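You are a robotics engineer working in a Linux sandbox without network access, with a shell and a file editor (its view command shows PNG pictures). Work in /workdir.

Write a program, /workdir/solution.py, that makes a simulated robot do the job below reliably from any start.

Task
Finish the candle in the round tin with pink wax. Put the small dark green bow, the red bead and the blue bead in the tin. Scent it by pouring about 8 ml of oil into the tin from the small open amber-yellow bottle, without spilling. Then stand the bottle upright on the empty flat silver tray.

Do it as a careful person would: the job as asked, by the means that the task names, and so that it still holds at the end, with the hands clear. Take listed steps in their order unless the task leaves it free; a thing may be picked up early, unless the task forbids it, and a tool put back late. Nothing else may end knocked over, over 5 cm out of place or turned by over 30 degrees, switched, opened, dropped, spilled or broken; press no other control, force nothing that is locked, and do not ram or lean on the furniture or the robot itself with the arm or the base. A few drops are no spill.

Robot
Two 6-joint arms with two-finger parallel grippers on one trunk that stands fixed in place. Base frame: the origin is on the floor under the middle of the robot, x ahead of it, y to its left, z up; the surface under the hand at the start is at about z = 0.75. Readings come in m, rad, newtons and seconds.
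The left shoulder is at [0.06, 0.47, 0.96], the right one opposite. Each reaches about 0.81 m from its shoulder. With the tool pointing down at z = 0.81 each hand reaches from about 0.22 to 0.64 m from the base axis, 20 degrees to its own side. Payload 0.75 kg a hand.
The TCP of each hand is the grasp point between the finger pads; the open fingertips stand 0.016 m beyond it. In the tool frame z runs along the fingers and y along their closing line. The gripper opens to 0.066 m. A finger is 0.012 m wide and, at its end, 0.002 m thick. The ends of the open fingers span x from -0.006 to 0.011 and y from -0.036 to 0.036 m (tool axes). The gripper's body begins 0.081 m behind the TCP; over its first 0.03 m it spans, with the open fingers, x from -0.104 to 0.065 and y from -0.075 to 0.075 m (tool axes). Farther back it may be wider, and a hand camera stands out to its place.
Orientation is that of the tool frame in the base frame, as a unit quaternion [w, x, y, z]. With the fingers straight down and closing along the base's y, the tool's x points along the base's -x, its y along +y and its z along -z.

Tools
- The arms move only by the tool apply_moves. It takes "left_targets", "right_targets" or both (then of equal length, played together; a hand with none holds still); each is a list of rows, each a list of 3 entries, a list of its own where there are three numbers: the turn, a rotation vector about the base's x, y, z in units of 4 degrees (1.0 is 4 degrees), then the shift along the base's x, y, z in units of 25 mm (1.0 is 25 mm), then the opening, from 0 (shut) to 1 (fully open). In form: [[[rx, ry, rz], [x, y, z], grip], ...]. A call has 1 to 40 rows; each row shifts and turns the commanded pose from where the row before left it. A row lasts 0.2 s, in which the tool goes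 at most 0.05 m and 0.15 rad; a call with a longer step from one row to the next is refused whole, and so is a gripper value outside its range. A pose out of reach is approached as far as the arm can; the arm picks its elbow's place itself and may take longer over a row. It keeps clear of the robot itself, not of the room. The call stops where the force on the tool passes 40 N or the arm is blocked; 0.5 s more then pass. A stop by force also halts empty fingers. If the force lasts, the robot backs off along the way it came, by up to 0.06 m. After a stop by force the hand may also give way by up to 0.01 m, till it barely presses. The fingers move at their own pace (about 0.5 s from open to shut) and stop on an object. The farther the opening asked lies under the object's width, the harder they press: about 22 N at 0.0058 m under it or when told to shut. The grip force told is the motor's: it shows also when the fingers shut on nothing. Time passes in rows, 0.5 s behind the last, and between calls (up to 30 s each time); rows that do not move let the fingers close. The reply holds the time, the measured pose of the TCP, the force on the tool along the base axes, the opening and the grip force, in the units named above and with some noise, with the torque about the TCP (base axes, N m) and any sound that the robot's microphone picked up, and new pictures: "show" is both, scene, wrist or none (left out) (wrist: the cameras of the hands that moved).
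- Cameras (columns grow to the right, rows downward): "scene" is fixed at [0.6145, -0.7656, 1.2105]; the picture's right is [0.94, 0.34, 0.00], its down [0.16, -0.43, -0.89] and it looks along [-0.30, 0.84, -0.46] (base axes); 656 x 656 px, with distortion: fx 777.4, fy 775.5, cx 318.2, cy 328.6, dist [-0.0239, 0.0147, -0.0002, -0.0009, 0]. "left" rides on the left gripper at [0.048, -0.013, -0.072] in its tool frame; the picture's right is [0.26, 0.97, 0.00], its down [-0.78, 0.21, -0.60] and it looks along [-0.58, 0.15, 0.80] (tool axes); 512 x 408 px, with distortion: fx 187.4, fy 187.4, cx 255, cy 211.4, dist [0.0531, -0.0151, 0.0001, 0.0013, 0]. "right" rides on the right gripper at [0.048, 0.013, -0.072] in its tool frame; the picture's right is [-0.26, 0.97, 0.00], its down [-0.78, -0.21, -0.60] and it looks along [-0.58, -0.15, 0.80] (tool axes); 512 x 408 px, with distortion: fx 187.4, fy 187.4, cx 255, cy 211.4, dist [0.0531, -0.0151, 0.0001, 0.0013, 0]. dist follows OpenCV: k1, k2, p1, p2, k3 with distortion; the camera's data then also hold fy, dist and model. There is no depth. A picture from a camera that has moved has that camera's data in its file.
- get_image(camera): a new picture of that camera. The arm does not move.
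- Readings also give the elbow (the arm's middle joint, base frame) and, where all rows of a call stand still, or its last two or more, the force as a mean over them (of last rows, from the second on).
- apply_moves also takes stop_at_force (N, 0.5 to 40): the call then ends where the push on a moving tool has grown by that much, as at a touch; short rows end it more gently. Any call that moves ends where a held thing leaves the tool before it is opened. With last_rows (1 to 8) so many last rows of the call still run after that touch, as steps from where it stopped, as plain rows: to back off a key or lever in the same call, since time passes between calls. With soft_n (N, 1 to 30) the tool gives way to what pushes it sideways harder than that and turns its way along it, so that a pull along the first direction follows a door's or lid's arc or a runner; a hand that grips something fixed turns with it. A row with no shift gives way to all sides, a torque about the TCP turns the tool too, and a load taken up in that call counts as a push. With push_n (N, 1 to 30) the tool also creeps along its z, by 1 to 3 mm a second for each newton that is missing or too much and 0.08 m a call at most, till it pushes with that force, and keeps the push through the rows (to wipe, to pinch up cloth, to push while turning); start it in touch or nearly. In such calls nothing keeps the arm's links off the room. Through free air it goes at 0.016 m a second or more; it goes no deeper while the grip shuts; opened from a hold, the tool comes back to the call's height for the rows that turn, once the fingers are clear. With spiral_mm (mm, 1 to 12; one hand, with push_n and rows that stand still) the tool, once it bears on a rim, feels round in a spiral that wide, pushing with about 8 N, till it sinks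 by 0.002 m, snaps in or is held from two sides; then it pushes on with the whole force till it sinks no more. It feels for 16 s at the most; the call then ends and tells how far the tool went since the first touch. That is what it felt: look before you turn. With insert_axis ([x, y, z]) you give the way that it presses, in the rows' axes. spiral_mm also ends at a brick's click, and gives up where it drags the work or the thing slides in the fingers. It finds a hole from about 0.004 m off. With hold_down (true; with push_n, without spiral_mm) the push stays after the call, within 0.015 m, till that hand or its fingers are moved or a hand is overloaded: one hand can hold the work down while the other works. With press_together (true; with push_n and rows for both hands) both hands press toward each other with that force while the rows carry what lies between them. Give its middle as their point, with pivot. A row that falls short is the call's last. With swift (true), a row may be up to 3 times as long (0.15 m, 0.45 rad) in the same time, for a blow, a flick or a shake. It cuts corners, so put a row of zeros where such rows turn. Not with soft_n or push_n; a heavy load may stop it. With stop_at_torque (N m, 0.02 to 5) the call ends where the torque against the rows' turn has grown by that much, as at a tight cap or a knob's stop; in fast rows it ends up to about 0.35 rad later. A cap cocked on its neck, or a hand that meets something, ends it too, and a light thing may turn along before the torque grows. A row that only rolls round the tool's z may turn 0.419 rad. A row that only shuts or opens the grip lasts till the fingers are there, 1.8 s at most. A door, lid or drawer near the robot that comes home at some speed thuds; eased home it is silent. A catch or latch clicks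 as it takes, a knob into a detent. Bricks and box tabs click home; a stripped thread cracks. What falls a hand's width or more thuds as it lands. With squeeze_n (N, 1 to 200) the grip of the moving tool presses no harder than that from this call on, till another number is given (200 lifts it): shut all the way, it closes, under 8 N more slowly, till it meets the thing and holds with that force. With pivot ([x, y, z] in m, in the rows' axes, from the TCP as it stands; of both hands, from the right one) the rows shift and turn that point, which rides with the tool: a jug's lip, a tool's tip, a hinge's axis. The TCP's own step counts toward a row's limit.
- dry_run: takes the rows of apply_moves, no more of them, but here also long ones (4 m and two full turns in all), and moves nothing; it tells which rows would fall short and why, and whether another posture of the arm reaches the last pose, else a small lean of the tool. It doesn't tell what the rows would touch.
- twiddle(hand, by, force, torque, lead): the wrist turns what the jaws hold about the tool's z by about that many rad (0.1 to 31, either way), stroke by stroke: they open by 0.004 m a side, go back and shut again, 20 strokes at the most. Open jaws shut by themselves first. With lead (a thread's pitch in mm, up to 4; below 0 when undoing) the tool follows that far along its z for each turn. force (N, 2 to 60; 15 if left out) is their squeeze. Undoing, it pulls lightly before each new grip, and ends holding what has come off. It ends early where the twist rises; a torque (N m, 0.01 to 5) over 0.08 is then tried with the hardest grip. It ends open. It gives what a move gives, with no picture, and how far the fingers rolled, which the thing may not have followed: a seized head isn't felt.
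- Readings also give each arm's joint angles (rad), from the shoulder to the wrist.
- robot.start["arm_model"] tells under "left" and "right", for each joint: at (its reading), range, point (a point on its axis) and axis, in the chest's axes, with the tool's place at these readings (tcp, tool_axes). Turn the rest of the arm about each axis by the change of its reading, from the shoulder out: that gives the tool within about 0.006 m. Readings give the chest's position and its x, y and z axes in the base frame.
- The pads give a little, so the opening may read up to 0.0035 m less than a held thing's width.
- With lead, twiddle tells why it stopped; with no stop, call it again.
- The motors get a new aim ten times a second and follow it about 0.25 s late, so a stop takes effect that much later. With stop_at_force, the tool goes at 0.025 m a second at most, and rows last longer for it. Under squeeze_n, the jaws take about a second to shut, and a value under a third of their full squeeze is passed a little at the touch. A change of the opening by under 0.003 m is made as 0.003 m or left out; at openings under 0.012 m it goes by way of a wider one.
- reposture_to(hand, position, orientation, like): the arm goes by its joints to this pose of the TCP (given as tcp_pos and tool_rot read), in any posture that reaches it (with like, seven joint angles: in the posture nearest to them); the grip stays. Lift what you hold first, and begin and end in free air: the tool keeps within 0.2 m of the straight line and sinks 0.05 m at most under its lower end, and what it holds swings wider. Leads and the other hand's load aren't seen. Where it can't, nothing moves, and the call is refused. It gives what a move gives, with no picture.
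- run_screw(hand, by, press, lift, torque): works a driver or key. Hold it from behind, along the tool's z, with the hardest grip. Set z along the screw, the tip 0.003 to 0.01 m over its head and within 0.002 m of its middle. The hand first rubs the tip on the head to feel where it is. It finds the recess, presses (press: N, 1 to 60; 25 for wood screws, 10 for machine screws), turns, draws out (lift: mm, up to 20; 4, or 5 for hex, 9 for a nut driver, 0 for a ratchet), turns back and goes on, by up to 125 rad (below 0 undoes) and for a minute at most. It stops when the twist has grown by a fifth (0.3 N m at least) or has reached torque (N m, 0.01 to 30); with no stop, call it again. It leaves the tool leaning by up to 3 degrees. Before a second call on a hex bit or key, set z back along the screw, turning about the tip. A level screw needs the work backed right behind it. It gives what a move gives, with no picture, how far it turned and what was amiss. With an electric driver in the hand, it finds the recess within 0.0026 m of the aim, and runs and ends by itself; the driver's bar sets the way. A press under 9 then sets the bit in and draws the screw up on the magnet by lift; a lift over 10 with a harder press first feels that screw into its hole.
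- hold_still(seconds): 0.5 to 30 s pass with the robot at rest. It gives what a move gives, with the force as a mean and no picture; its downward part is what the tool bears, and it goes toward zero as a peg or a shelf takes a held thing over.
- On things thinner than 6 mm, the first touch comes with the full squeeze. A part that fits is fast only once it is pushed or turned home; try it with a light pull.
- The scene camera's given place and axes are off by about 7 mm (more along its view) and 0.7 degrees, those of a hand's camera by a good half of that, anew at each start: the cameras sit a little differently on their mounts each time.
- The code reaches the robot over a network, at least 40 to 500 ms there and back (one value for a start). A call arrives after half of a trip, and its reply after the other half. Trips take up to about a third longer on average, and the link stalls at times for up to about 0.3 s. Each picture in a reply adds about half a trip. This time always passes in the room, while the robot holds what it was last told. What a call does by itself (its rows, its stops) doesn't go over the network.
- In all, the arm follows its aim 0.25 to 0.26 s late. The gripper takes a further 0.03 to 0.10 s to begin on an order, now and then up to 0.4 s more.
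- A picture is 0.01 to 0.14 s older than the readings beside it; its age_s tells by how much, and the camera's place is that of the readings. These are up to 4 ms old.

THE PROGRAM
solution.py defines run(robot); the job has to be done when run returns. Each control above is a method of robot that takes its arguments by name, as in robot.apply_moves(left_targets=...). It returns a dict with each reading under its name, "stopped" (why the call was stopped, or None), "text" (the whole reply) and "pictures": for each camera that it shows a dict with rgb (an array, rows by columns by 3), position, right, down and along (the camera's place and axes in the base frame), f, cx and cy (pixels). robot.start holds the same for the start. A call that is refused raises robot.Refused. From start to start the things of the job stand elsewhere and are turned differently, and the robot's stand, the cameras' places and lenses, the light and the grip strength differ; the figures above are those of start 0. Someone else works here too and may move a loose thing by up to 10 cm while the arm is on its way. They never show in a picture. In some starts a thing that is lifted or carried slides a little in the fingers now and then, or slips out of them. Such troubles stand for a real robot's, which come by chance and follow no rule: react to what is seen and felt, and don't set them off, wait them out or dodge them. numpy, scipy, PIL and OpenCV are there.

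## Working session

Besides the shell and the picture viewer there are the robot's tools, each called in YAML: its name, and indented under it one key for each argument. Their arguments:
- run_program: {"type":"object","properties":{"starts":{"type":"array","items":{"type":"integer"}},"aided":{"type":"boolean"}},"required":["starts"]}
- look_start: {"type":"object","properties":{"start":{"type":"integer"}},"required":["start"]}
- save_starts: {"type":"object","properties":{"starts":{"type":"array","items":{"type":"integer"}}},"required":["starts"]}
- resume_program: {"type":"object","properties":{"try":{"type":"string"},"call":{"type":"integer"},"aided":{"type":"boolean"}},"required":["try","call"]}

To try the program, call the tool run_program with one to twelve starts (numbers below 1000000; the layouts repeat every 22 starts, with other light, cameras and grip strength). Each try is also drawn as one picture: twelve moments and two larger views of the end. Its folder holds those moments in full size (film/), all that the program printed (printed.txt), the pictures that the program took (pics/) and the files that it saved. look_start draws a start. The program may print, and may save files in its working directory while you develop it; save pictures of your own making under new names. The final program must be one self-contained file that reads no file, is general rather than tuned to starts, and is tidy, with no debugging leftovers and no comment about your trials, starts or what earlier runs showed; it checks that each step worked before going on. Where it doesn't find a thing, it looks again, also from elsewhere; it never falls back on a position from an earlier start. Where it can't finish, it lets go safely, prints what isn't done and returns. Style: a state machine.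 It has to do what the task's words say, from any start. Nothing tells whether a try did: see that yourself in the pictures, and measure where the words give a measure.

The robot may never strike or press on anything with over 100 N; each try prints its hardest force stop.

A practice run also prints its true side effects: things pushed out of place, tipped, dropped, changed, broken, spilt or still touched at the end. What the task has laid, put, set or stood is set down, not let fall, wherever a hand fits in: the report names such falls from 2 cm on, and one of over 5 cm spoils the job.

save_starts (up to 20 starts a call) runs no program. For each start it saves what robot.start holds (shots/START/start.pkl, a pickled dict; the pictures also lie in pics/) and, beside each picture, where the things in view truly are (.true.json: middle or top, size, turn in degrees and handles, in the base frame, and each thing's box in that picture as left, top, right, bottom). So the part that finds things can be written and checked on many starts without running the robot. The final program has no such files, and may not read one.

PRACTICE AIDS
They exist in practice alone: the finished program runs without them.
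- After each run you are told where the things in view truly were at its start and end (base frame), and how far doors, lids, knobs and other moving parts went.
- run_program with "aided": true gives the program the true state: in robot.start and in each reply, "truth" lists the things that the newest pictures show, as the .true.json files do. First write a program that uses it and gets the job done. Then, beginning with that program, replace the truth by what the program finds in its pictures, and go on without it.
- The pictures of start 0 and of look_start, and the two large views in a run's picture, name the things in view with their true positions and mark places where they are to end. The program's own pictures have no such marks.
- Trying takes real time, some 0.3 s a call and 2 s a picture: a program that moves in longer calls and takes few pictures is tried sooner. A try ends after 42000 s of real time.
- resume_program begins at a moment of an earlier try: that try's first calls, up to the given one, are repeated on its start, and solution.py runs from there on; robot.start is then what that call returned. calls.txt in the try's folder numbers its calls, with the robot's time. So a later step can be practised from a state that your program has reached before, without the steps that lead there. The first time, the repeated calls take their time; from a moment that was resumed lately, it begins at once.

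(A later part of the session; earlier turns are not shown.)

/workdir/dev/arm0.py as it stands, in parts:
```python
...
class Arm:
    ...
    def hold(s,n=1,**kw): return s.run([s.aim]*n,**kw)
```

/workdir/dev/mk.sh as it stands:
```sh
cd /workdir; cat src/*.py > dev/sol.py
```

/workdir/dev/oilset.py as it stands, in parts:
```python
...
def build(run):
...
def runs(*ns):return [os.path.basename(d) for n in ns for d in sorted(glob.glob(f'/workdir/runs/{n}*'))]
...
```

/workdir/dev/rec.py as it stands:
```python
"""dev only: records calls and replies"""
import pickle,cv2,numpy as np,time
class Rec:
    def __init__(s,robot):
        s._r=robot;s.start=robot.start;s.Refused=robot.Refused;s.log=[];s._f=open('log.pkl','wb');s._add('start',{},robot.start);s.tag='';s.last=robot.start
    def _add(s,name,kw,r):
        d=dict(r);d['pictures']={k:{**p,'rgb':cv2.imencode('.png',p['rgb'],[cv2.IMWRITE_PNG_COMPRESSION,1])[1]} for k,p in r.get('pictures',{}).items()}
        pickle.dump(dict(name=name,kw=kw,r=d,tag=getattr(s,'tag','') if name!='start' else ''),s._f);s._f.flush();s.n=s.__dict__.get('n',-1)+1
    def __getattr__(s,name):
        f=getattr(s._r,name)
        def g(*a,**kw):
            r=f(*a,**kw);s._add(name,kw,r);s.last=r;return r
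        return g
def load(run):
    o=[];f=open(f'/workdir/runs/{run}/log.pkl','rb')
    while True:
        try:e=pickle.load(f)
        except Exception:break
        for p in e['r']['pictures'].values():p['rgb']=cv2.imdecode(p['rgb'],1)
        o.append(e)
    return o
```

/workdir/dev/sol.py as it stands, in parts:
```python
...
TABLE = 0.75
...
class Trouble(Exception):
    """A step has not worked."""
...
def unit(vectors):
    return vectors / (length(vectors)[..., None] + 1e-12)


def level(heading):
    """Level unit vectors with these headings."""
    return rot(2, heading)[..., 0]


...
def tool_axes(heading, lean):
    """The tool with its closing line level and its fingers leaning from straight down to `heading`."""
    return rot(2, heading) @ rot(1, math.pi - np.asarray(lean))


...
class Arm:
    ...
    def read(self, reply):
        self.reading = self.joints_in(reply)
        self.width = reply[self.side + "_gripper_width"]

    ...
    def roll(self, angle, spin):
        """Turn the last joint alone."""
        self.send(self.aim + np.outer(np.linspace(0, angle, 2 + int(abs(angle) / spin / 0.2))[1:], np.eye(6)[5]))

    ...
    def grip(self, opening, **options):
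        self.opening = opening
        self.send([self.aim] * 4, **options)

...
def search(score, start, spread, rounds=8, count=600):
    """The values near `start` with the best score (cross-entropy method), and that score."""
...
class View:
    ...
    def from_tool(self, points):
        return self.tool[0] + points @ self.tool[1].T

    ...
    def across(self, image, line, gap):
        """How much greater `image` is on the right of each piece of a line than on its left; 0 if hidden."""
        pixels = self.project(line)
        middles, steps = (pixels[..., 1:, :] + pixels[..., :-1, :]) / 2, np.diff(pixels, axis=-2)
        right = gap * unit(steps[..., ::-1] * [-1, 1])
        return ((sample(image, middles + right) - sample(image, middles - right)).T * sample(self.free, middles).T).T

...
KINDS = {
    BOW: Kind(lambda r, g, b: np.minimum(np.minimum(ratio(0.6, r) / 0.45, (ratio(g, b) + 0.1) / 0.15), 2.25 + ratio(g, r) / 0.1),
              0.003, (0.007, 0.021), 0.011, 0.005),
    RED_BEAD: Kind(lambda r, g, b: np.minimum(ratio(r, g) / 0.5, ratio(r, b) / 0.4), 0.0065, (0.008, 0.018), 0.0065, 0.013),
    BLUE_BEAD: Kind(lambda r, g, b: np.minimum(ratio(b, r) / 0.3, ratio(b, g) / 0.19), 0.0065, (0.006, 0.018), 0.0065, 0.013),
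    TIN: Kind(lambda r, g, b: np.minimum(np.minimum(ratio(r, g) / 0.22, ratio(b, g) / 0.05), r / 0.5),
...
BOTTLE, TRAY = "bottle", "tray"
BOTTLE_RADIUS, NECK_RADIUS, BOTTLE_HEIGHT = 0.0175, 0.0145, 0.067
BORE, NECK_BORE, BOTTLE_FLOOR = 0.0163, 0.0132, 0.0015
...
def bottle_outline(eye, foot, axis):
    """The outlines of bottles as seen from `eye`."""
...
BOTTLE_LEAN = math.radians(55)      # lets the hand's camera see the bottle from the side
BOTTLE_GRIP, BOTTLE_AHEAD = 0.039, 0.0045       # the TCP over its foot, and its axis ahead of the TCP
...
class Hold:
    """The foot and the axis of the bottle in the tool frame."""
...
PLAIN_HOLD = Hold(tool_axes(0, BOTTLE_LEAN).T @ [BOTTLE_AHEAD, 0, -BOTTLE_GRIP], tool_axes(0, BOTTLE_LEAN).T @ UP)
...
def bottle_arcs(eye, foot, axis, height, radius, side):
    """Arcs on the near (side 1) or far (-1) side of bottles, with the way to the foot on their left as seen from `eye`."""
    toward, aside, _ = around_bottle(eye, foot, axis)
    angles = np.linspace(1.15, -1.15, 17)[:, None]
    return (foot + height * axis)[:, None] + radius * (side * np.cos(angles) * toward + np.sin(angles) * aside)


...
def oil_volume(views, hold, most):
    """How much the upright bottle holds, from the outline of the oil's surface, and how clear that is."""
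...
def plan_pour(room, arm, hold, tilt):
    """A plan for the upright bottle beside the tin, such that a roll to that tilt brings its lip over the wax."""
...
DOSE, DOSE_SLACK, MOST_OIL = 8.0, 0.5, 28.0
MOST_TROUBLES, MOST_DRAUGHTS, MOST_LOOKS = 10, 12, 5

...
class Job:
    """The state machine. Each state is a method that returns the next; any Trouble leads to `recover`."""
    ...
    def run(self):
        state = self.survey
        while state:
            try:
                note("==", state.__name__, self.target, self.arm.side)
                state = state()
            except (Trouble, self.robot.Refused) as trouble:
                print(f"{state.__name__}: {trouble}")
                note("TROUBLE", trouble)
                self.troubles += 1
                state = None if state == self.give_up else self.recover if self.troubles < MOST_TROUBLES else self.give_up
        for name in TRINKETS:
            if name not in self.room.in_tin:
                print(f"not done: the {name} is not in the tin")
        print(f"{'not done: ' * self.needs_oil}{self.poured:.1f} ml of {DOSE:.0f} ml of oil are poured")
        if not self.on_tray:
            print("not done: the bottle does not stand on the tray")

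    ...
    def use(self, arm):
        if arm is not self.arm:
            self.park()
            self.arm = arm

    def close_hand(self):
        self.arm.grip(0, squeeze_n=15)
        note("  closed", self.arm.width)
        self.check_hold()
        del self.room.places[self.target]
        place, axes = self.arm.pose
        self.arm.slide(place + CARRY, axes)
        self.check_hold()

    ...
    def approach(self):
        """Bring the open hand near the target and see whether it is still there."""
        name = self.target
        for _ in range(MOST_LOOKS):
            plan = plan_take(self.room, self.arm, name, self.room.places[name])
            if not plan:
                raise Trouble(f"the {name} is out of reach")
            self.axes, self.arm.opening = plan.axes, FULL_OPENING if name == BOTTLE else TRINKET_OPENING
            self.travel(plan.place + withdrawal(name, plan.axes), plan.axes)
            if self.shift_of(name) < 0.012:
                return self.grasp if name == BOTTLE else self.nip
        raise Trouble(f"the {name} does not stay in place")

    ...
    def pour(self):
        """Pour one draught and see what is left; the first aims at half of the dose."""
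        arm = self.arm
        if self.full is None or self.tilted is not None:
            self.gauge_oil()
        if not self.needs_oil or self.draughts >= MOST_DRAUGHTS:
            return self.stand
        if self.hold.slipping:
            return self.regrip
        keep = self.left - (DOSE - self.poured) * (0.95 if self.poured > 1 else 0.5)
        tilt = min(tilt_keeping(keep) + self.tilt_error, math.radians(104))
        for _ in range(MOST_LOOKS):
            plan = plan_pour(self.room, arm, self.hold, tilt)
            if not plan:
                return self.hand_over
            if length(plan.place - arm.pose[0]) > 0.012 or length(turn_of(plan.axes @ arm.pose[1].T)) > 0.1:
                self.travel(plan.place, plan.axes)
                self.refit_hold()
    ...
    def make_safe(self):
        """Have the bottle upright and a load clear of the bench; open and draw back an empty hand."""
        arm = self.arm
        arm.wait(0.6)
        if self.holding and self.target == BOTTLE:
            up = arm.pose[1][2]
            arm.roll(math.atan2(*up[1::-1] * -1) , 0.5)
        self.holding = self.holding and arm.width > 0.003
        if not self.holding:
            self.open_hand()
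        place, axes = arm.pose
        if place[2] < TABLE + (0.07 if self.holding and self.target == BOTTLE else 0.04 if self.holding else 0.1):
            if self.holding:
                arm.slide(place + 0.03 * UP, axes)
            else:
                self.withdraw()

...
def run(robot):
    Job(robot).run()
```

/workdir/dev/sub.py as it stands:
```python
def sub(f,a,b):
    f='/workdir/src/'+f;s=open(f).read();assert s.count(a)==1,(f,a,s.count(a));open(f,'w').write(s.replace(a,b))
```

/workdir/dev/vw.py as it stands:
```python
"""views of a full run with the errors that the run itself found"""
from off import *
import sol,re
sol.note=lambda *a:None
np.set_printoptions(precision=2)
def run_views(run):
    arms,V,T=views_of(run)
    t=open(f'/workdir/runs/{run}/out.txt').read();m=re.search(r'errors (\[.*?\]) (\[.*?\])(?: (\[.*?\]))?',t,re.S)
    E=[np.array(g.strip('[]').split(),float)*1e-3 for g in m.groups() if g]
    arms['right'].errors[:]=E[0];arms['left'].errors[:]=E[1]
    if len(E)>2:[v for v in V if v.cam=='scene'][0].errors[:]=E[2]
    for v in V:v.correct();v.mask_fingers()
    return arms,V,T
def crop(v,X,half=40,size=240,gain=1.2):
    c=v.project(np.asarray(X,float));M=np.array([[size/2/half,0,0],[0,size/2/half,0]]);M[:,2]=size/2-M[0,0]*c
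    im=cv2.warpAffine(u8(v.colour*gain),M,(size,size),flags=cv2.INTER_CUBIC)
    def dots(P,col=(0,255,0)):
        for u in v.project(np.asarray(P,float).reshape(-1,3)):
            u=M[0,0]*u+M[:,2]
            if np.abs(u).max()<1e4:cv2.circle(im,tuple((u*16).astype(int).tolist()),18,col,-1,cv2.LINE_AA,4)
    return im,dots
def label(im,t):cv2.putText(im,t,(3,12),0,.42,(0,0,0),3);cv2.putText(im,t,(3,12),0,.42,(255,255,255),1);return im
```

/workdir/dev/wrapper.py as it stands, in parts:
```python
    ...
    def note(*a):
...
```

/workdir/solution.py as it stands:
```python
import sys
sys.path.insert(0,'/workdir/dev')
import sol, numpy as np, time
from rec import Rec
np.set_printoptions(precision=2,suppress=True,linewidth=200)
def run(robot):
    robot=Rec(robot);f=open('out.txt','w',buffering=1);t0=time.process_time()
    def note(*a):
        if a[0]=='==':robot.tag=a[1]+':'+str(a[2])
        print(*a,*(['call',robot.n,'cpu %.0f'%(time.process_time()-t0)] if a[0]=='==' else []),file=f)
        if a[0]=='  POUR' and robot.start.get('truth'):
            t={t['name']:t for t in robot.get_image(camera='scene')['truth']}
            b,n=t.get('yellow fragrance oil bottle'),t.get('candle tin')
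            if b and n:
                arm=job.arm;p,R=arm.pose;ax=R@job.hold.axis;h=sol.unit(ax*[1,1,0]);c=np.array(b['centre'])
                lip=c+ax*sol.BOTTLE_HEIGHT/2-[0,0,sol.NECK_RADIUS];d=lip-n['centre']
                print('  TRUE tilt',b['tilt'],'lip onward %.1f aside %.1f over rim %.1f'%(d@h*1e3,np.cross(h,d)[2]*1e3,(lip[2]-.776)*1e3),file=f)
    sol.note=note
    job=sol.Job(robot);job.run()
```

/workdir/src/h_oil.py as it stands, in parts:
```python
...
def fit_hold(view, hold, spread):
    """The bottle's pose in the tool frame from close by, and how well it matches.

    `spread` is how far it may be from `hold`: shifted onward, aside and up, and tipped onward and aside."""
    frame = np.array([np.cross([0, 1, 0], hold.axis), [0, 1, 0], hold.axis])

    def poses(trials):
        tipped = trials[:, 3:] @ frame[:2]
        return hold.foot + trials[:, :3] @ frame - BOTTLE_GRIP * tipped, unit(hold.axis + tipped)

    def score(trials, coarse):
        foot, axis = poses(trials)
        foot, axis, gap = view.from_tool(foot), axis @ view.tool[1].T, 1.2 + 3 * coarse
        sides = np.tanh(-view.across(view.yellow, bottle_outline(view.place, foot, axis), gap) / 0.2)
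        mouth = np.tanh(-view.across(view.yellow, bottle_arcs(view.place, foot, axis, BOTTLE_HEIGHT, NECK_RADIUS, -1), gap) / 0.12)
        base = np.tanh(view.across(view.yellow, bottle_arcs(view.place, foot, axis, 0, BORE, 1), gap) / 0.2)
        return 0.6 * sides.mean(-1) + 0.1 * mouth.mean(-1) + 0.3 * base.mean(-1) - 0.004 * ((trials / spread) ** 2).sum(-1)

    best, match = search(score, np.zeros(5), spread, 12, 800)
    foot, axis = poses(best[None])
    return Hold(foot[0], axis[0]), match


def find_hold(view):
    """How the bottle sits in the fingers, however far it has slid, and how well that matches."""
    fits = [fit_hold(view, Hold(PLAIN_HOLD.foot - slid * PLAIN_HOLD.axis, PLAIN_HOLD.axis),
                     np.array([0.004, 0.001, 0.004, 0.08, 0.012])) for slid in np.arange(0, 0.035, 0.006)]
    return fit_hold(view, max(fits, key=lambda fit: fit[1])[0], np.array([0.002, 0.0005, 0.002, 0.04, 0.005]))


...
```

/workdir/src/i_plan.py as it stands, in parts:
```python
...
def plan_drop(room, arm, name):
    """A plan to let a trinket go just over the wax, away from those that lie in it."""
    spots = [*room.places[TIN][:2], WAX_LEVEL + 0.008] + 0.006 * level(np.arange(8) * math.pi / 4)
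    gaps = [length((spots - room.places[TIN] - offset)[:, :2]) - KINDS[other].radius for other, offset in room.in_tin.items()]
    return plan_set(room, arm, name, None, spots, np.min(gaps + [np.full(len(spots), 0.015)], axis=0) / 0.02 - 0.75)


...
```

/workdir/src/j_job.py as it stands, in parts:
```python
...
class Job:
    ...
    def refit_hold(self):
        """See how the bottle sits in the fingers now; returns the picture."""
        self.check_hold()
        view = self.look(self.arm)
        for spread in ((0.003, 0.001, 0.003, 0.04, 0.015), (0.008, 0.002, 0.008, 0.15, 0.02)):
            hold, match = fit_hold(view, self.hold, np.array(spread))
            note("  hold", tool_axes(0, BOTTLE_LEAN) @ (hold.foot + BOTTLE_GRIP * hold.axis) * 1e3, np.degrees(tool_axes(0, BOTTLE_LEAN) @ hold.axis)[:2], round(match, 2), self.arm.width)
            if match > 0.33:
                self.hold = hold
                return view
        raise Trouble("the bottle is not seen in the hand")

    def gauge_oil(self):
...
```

View /workdir/viz/a.png

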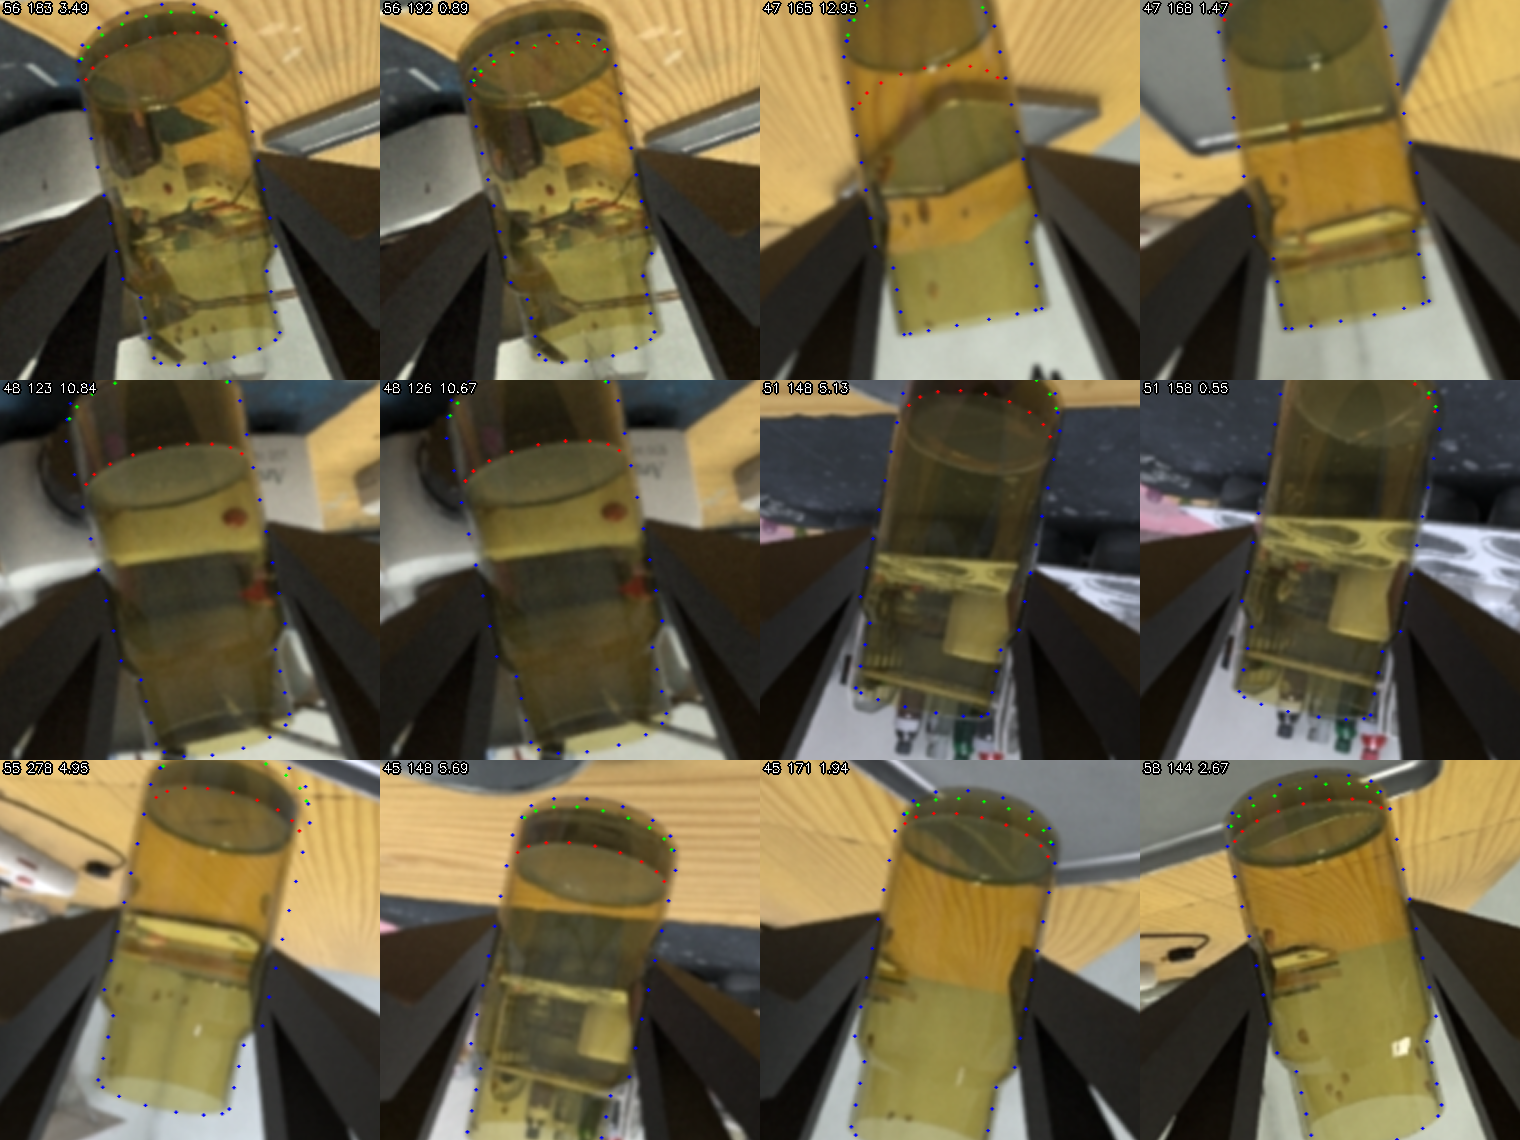

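```bash
cd /workdir/dev; cat > ov7.py <<'E'
from oilset import *
import sol
def mk3(ks=0,kf=0,ss=.2,sf=.2,prior=.004,sp=(0.004,0.001,0.004,0.08,0.012)):
    def fit(view,hold,spread):
        frame=np.array([np.cross([0,1,0],hold.axis),[0,1,0],hold.axis]);lb=-np.log(view.colour[...,2]+.05)
        FS,FF=view.yellow+ks*lb,view.yellow+kf*lb
        def poses(t):
            tip=t[:,3:]@frame[:2]
            return hold.foot+t[:,:3]@frame-BOTTLE_GRIP*tip,unit(hold.axis+tip)
        def score(t,coarse):
            foot,axis=poses(t);foot,axis,gap=view.from_tool(foot),axis@view.tool[1].T,1.2+3*coarse
            sides=np.tanh(-view.across(FS,bottle_outline(view.place,foot,axis),gap)/ss)
            mouth=np.tanh(-view.across(view.yellow,bottle_arcs(view.place,foot,axis,BOTTLE_HEIGHT,NECK_RADIUS,-1),gap)/.12)
            fl=np.tanh(view.across(FF,bottle_arcs(view.place,foot,axis,0,BORE,1),gap)/sf)
            return .6*sides.mean(-1)+.1*mouth.mean(-1)+.3*fl.mean(-1)-prior*((t/spread)**2).sum(-1)
        b,m=search(score,np.zeros(5),spread,10,600);f,a=poses(b[None]);return Hold(f[0],a[0]),m
    def find(view):
        fits=[fit(view,Hold(PLAIN_HOLD.foot-s*PLAIN_HOLD.axis,PLAIN_HOLD.axis),np.array(sp)) for s in np.arange(0,.035,.006)]
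        return fit(view,max(fits,key=lambda f:f[1])[0],np.array([0.002,0.0005,0.002,0.04,0.005]))
    return find
ALL=[build(r) for r in runs('012','013','015')]
def ev(find):
    D=[];Z=[];M=[];bad=[];A=tool_axes(0,BOTTLE_LEAN)
    for S in ALL:
        E={};Q=[]
        for v in S:
            h,m=find(v);M.append(m);t={t['name']:t for t in v.truth or []}.get(TN['bottle'],{})
            vol,mm=oil_volume([v],h,13)
            if t:Q.append((A@(h.foot+h.axis*BOTTLE_HEIGHT/2-(np.array(t['centre'])-v.tool[0])@v.tool[1])*1e3,v.i))
            if mm>.5 and not(v.run[-2:]=='51' and v.ep>2):E.setdefault(v.ep,[]).append(vol)
        q=np.array([a for a,b in Q]);q-=np.median(q,0);Z+=list(q);bad+=['%s/%d'%(v.run[-2:],i) for (_,i),d in zip(Q,q) if abs(d[0])>4 or abs(d[2])>2.5]
        for e in E.values():
            if len(e)>1:D+=list((np.array(e)-np.mean(e))*np.sqrt(len(e)/(len(e)-1)))
    return 'match %.2f min %.2f vol sd %.3f pos sd %s %s'%(np.mean(M),np.min(M),np.std(D),np.std(Z,0),bad)
K=[dict(),dict(kf=1,sf=.5),dict(ks=.5,ss=.35,kf=.5,sf=.35),dict(ks=1,ss=.5,kf=1,sf=.5),dict(ks=.5,ss=.35,kf=.5,sf=.35,prior=.01),dict(kf=.5,sf=.35,prior=.01)]
for kw in K[int(sys.argv[1])::2]:print(kw,ev(mk3(**kw)),flush=True)
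E
python3 ov7.py 0 & python3 ov7.py 1; wait
```

```text
{} match 0.54 min 0.37 vol sd 0.355 pos sd [1.3  1.21 0.68] ['44/158', '47/165', '50/161', '56/192']
{'kf': 1, 'sf': 0.5} match 0.57 min 0.39 vol sd 0.253 pos sd [0.95 1.22 0.62] ['50/161', '57/181']
{'ks': 0.5, 'ss': 0.35, 'kf': 0.5, 'sf': 0.35} match 0.59 min 0.41 vol sd 0.231 pos sd [0.96 1.22 0.66] ['50/161', '57/181']
{'ks': 1, 'ss': 0.5, 'kf': 1, 'sf': 0.5} match 0.60 min 0.43 vol sd 0.287 pos sd [1.04 1.23 0.74] ['50/161', '51/121', '57/181']
{'ks': 0.5, 'ss': 0.35, 'kf': 0.5, 'sf': 0.35, 'prior': 0.01} match 0.59 min 0.41 vol sd 0.239 pos sd [0.94 1.23 0.65] ['50/161', '57/181']
{'kf': 0.5, 'sf': 0.35, 'prior': 0.01} match 0.57 min 0.37 vol sd 0.275 pos sd [0.93 1.19 0.62] ['50/161', '57/181']
```

```bash
cd /workdir/dev; python3 - <<'E'
from sub import sub
sub('h_oil.py','''[0, 1, 0], hold.axis])

    def poses''','''[0, 1, 0], hold.axis])
    tint = view.yellow - 0.5 * np.log(view.colour[..., 2] + 0.05)

    def poses''')
sub('h_oil.py','''        sides = np.tanh(-view.across(view.yellow, bottle_outline(view.place, foot, axis), gap) / 0.2)
        mouth = np.tanh(-view.across(view.yellow, bottle_arcs(view.place, foot, axis, BOTTLE_HEIGHT, NECK_RADIUS, -1), gap) / 0.12)
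        base = np.tanh(view.across(view.yellow, bottle_arcs(view.place, foot, axis, 0, BORE, 1), gap) / 0.2)
        return 0.6 * sides.mean(-1) + 0.1 * mouth.mean(-1) + 0.3 * base.mean(-1) - 0.004 * ((trials / spread) ** 2).sum(-1)

    best, match = search(score, np.zeros(5), spread, 12, 800)''','''        sides = np.tanh(-view.across(tint, bottle_outline(view.place, foot, axis), gap) / 0.35)
        mouth = np.tanh(-view.across(view.yellow, bottle_arcs(view.place, foot, axis, BOTTLE_HEIGHT, NECK_RADIUS, -1), gap) / 0.12)
        base = np.tanh(view.across(tint, bottle_arcs(view.place, foot, axis, 0, BORE, 1), gap) / 0.35)
        return 0.6 * sides.mean(-1) + 0.1 * mouth.mean(-1) + 0.3 * base.mean(-1) - 0.006 * ((trials / spread) ** 2).sum(-1)

    best, match = search(score, np.zeros(5), spread, 11, 700)''')
sub('i_plan.py','''+ 0.006 * level(np.arange(8)''','''+ (0.005 + KINDS[name].radius / 2) * level(np.arange(8)''')
sub('j_job.py','''        for spread in ((0.003, 0.001, 0.003, 0.04, 0.015), (0.008, 0.002, 0.008, 0.15, 0.02)):
            hold, match = fit_hold(view, self.hold, np.array(spread))
            note("  hold", tool_axes(0, BOTTLE_LEAN) @ (hold.foot + BOTTLE_GRIP * hold.axis) * 1e3, np.degrees(tool_axes(0, BOTTLE_LEAN) @ hold.axis)[:2], round(match, 2), self.arm.width)
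            if match > 0.33:
                self.hold = hold
                return view
        raise Trouble("the bottle is not seen in the hand")
''','''        hold, match = find_hold(view)
        note("  hold", tool_axes(0, BOTTLE_LEAN) @ (hold.foot + BOTTLE_GRIP * hold.axis) * 1e3, np.degrees(tool_axes(0, BOTTLE_LEAN) @ hold.axis)[:2], round(match, 2), self.arm.width)
        if match < 0.33:
            raise Trouble("the bottle is not seen in the hand")
        self.hold = hold
        return view
''')
E
sh mk.sh; cat > ov8.py <<'E'
from oilset import *
# bottle absent: how high does the match get?
M=[];G=[]
for run in ('015_start52','015_start56','013_start48','015_start57'):
    arms,V,T=run_views(run);L=load(run)
    for v in V:
        if v.arm and v.tag.startswith('survey') and v.i%3==0:
            M.append(fit_hold(v,PLAIN_HOLD,np.array([0.005, 0.004, 0.003, 0.02, 0.02]))[1])
        if v.arm and v.tag.startswith('grasp') and v.width>.05:
            t={t['name']:t for t in v.truth or []}.get(TN['bottle'],{});foot=np.r_[t['centre'][:2],TABLE]
            h,m=fit_hold(v,Hold((foot-v.tool[0])@v.tool[1],v.tool[1][2]),np.array([0.005,0.004,0.003,0.02,0.02]));G.append(m)
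            for d in ([.05,0,0],[0,.05,0],[0,-.03,0],[-.03,0,0]):M.append(fit_hold(v,Hold((foot+d-v.tool[0])@v.tool[1],v.tool[1][2]),np.array([0.005,0.004,0.003,0.02,0.02]))[1])
print(np.sort(M).round(2),np.sort(G).round(2))
E
python3 ov8.py
```

```text
[0.02 0.04 0.04 0.04 0.04 0.05 0.05 0.05 0.05 0.05 0.05 0.05 0.06 0.06 0.06 0.06 0.06 0.07 0.08 0.08 0.08 0.08 0.09 0.09 0.09 0.1  0.1  0.1  0.1  0.1  0.1  0.1  0.1  0.1  0.1  0.11 0.11
 0.11 0.11 0.12 0.12 0.12 0.12 0.13 0.13 0.14 0.14 0.14 0.15 0.15 0.16 0.16 0.16 0.16 0.17 0.22 0.25 0.36 0.4  0.46] [0.41 0.48 0.52 0.59 0.62 0.66 0.67 0.73 0.73 0.73]
```

```bash
cd /workdir/dev; python3 - <<'E'
from sub import sub
sub('j_job.py','''MOST_TROUBLES, MOST_DRAUGHTS, MOST_LOOKS = 10, 12, 5''','''MOST_STEPS, MOST_TROUBLES, MOST_DRAUGHTS, MOST_LOOKS = 200, 10, 12, 5''')
sub('j_job.py','''        state = self.survey
        while state:
            try:
''','''        state, steps = self.survey, 0
        while state:
            steps += 1
            if steps == MOST_STEPS:
                state = self.give_up
            try:
''')
sub('j_job.py','''        if self.hold.slipping:
            return self.regrip
        keep =''','''        keep =''')
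sub('j_job.py','''        for _ in range(MOST_LOOKS):
            plan = plan_pour(''','''        for _ in range(MOST_LOOKS):
            if self.hold.slipping:
                return self.regrip
            plan = plan_pour(''')
sub('j_job.py','''arm.roll(math.atan2(*up[1::-1] * -1) , 0.5)''','''arm.roll(math.atan2(-up[1], -up[0]), 0.5)''')
sub('j_job.py','''self.arm.grip(0, squeeze_n=15)''','''self.arm.grip(0, squeeze_n=25 if self.target == BOTTLE else 15)''')
E
sh mk.sh
cat > wrapper.py <<'E'
import sys
sys.path.insert(0,'/workdir/dev')
import sol, numpy as np, time, pickle, os
from rec import Rec
np.set_printoptions(precision=2,suppress=True,linewidth=200)
RESUME=None
def patch(job):pass
#CONFIG
def run(robot):
    robot=Rec(robot);f=open('out.txt','w',buffering=1);t0=time.process_time();states={}
    def note(*a):
        if a[0]=='==':
            robot.tag=a[1]+':'+str(a[2])
            states.setdefault(robot.n,pickle.dumps((a[1],{k:v for k,v in job.__dict__.items() if k not in('robot','arms','arm') and not callable(v)},[{k:v for k,v in x.__dict__.items() if k!='robot'} for x in job.arms],job.arms.index(job.arm))))
            pickle.dump(states,open('states.pkl','wb'))
        print(*a,*(['call',robot.n,'cpu %.0f'%(time.process_time()-t0)] if a[0]=='==' else []),file=f)
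        if a[0]=='  POUR' and robot.start.get('truth'):
            t={t['name']:t for t in robot.get_image(camera='scene')['truth']}
            b,n=t.get('yellow fragrance oil bottle'),t.get('candle tin')
            if b and n:
                arm=job.arm;p,R=arm.pose;ax=R@job.hold.axis;h=sol.unit(ax*[1,1,0]);c=np.array(b['centre'])
                lip=c+ax*sol.BOTTLE_HEIGHT/2-[0,0,sol.NECK_RADIUS];d=lip-n['centre']
                print('  TRUE tilt',b['tilt'],'lip onward %.1f aside %.1f over rim %.1f'%(d@h*1e3,np.cross(h,d)[2]*1e3,(lip[2]-.776)*1e3),file=f)
    sol.note=note
    if RESUME:robot.start={**robot.start,'pictures':{}}
    job=sol.Job(robot)
    if RESUME:
        name,d,arms,i=pickle.loads(pickle.load(open(f'/workdir/runs/{RESUME[0]}/states.pkl','rb'))[RESUME[1]])
        job.__dict__.update(d);job.arm=job.arms[i]
        for a,x in zip(job.arms,arms):a.__dict__.update(x)
        def resumed():
            del job.survey;return getattr(job,name)
        job.survey=resumed
    patch(job);job.run()
E
cat > use.sh <<'E'
# usage: sh use.sh [config text]
cd /workdir; sh dev/mk.sh; python3 - "$1" <<'P'
import sys
open('/workdir/solution.py','w').write(open('/workdir/dev/wrapper.py').read().replace('#CONFIG',sys.argv[1]))
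P
E
sh use.sh ""; python3 -c "import sol"
```

```text
(no output)
```

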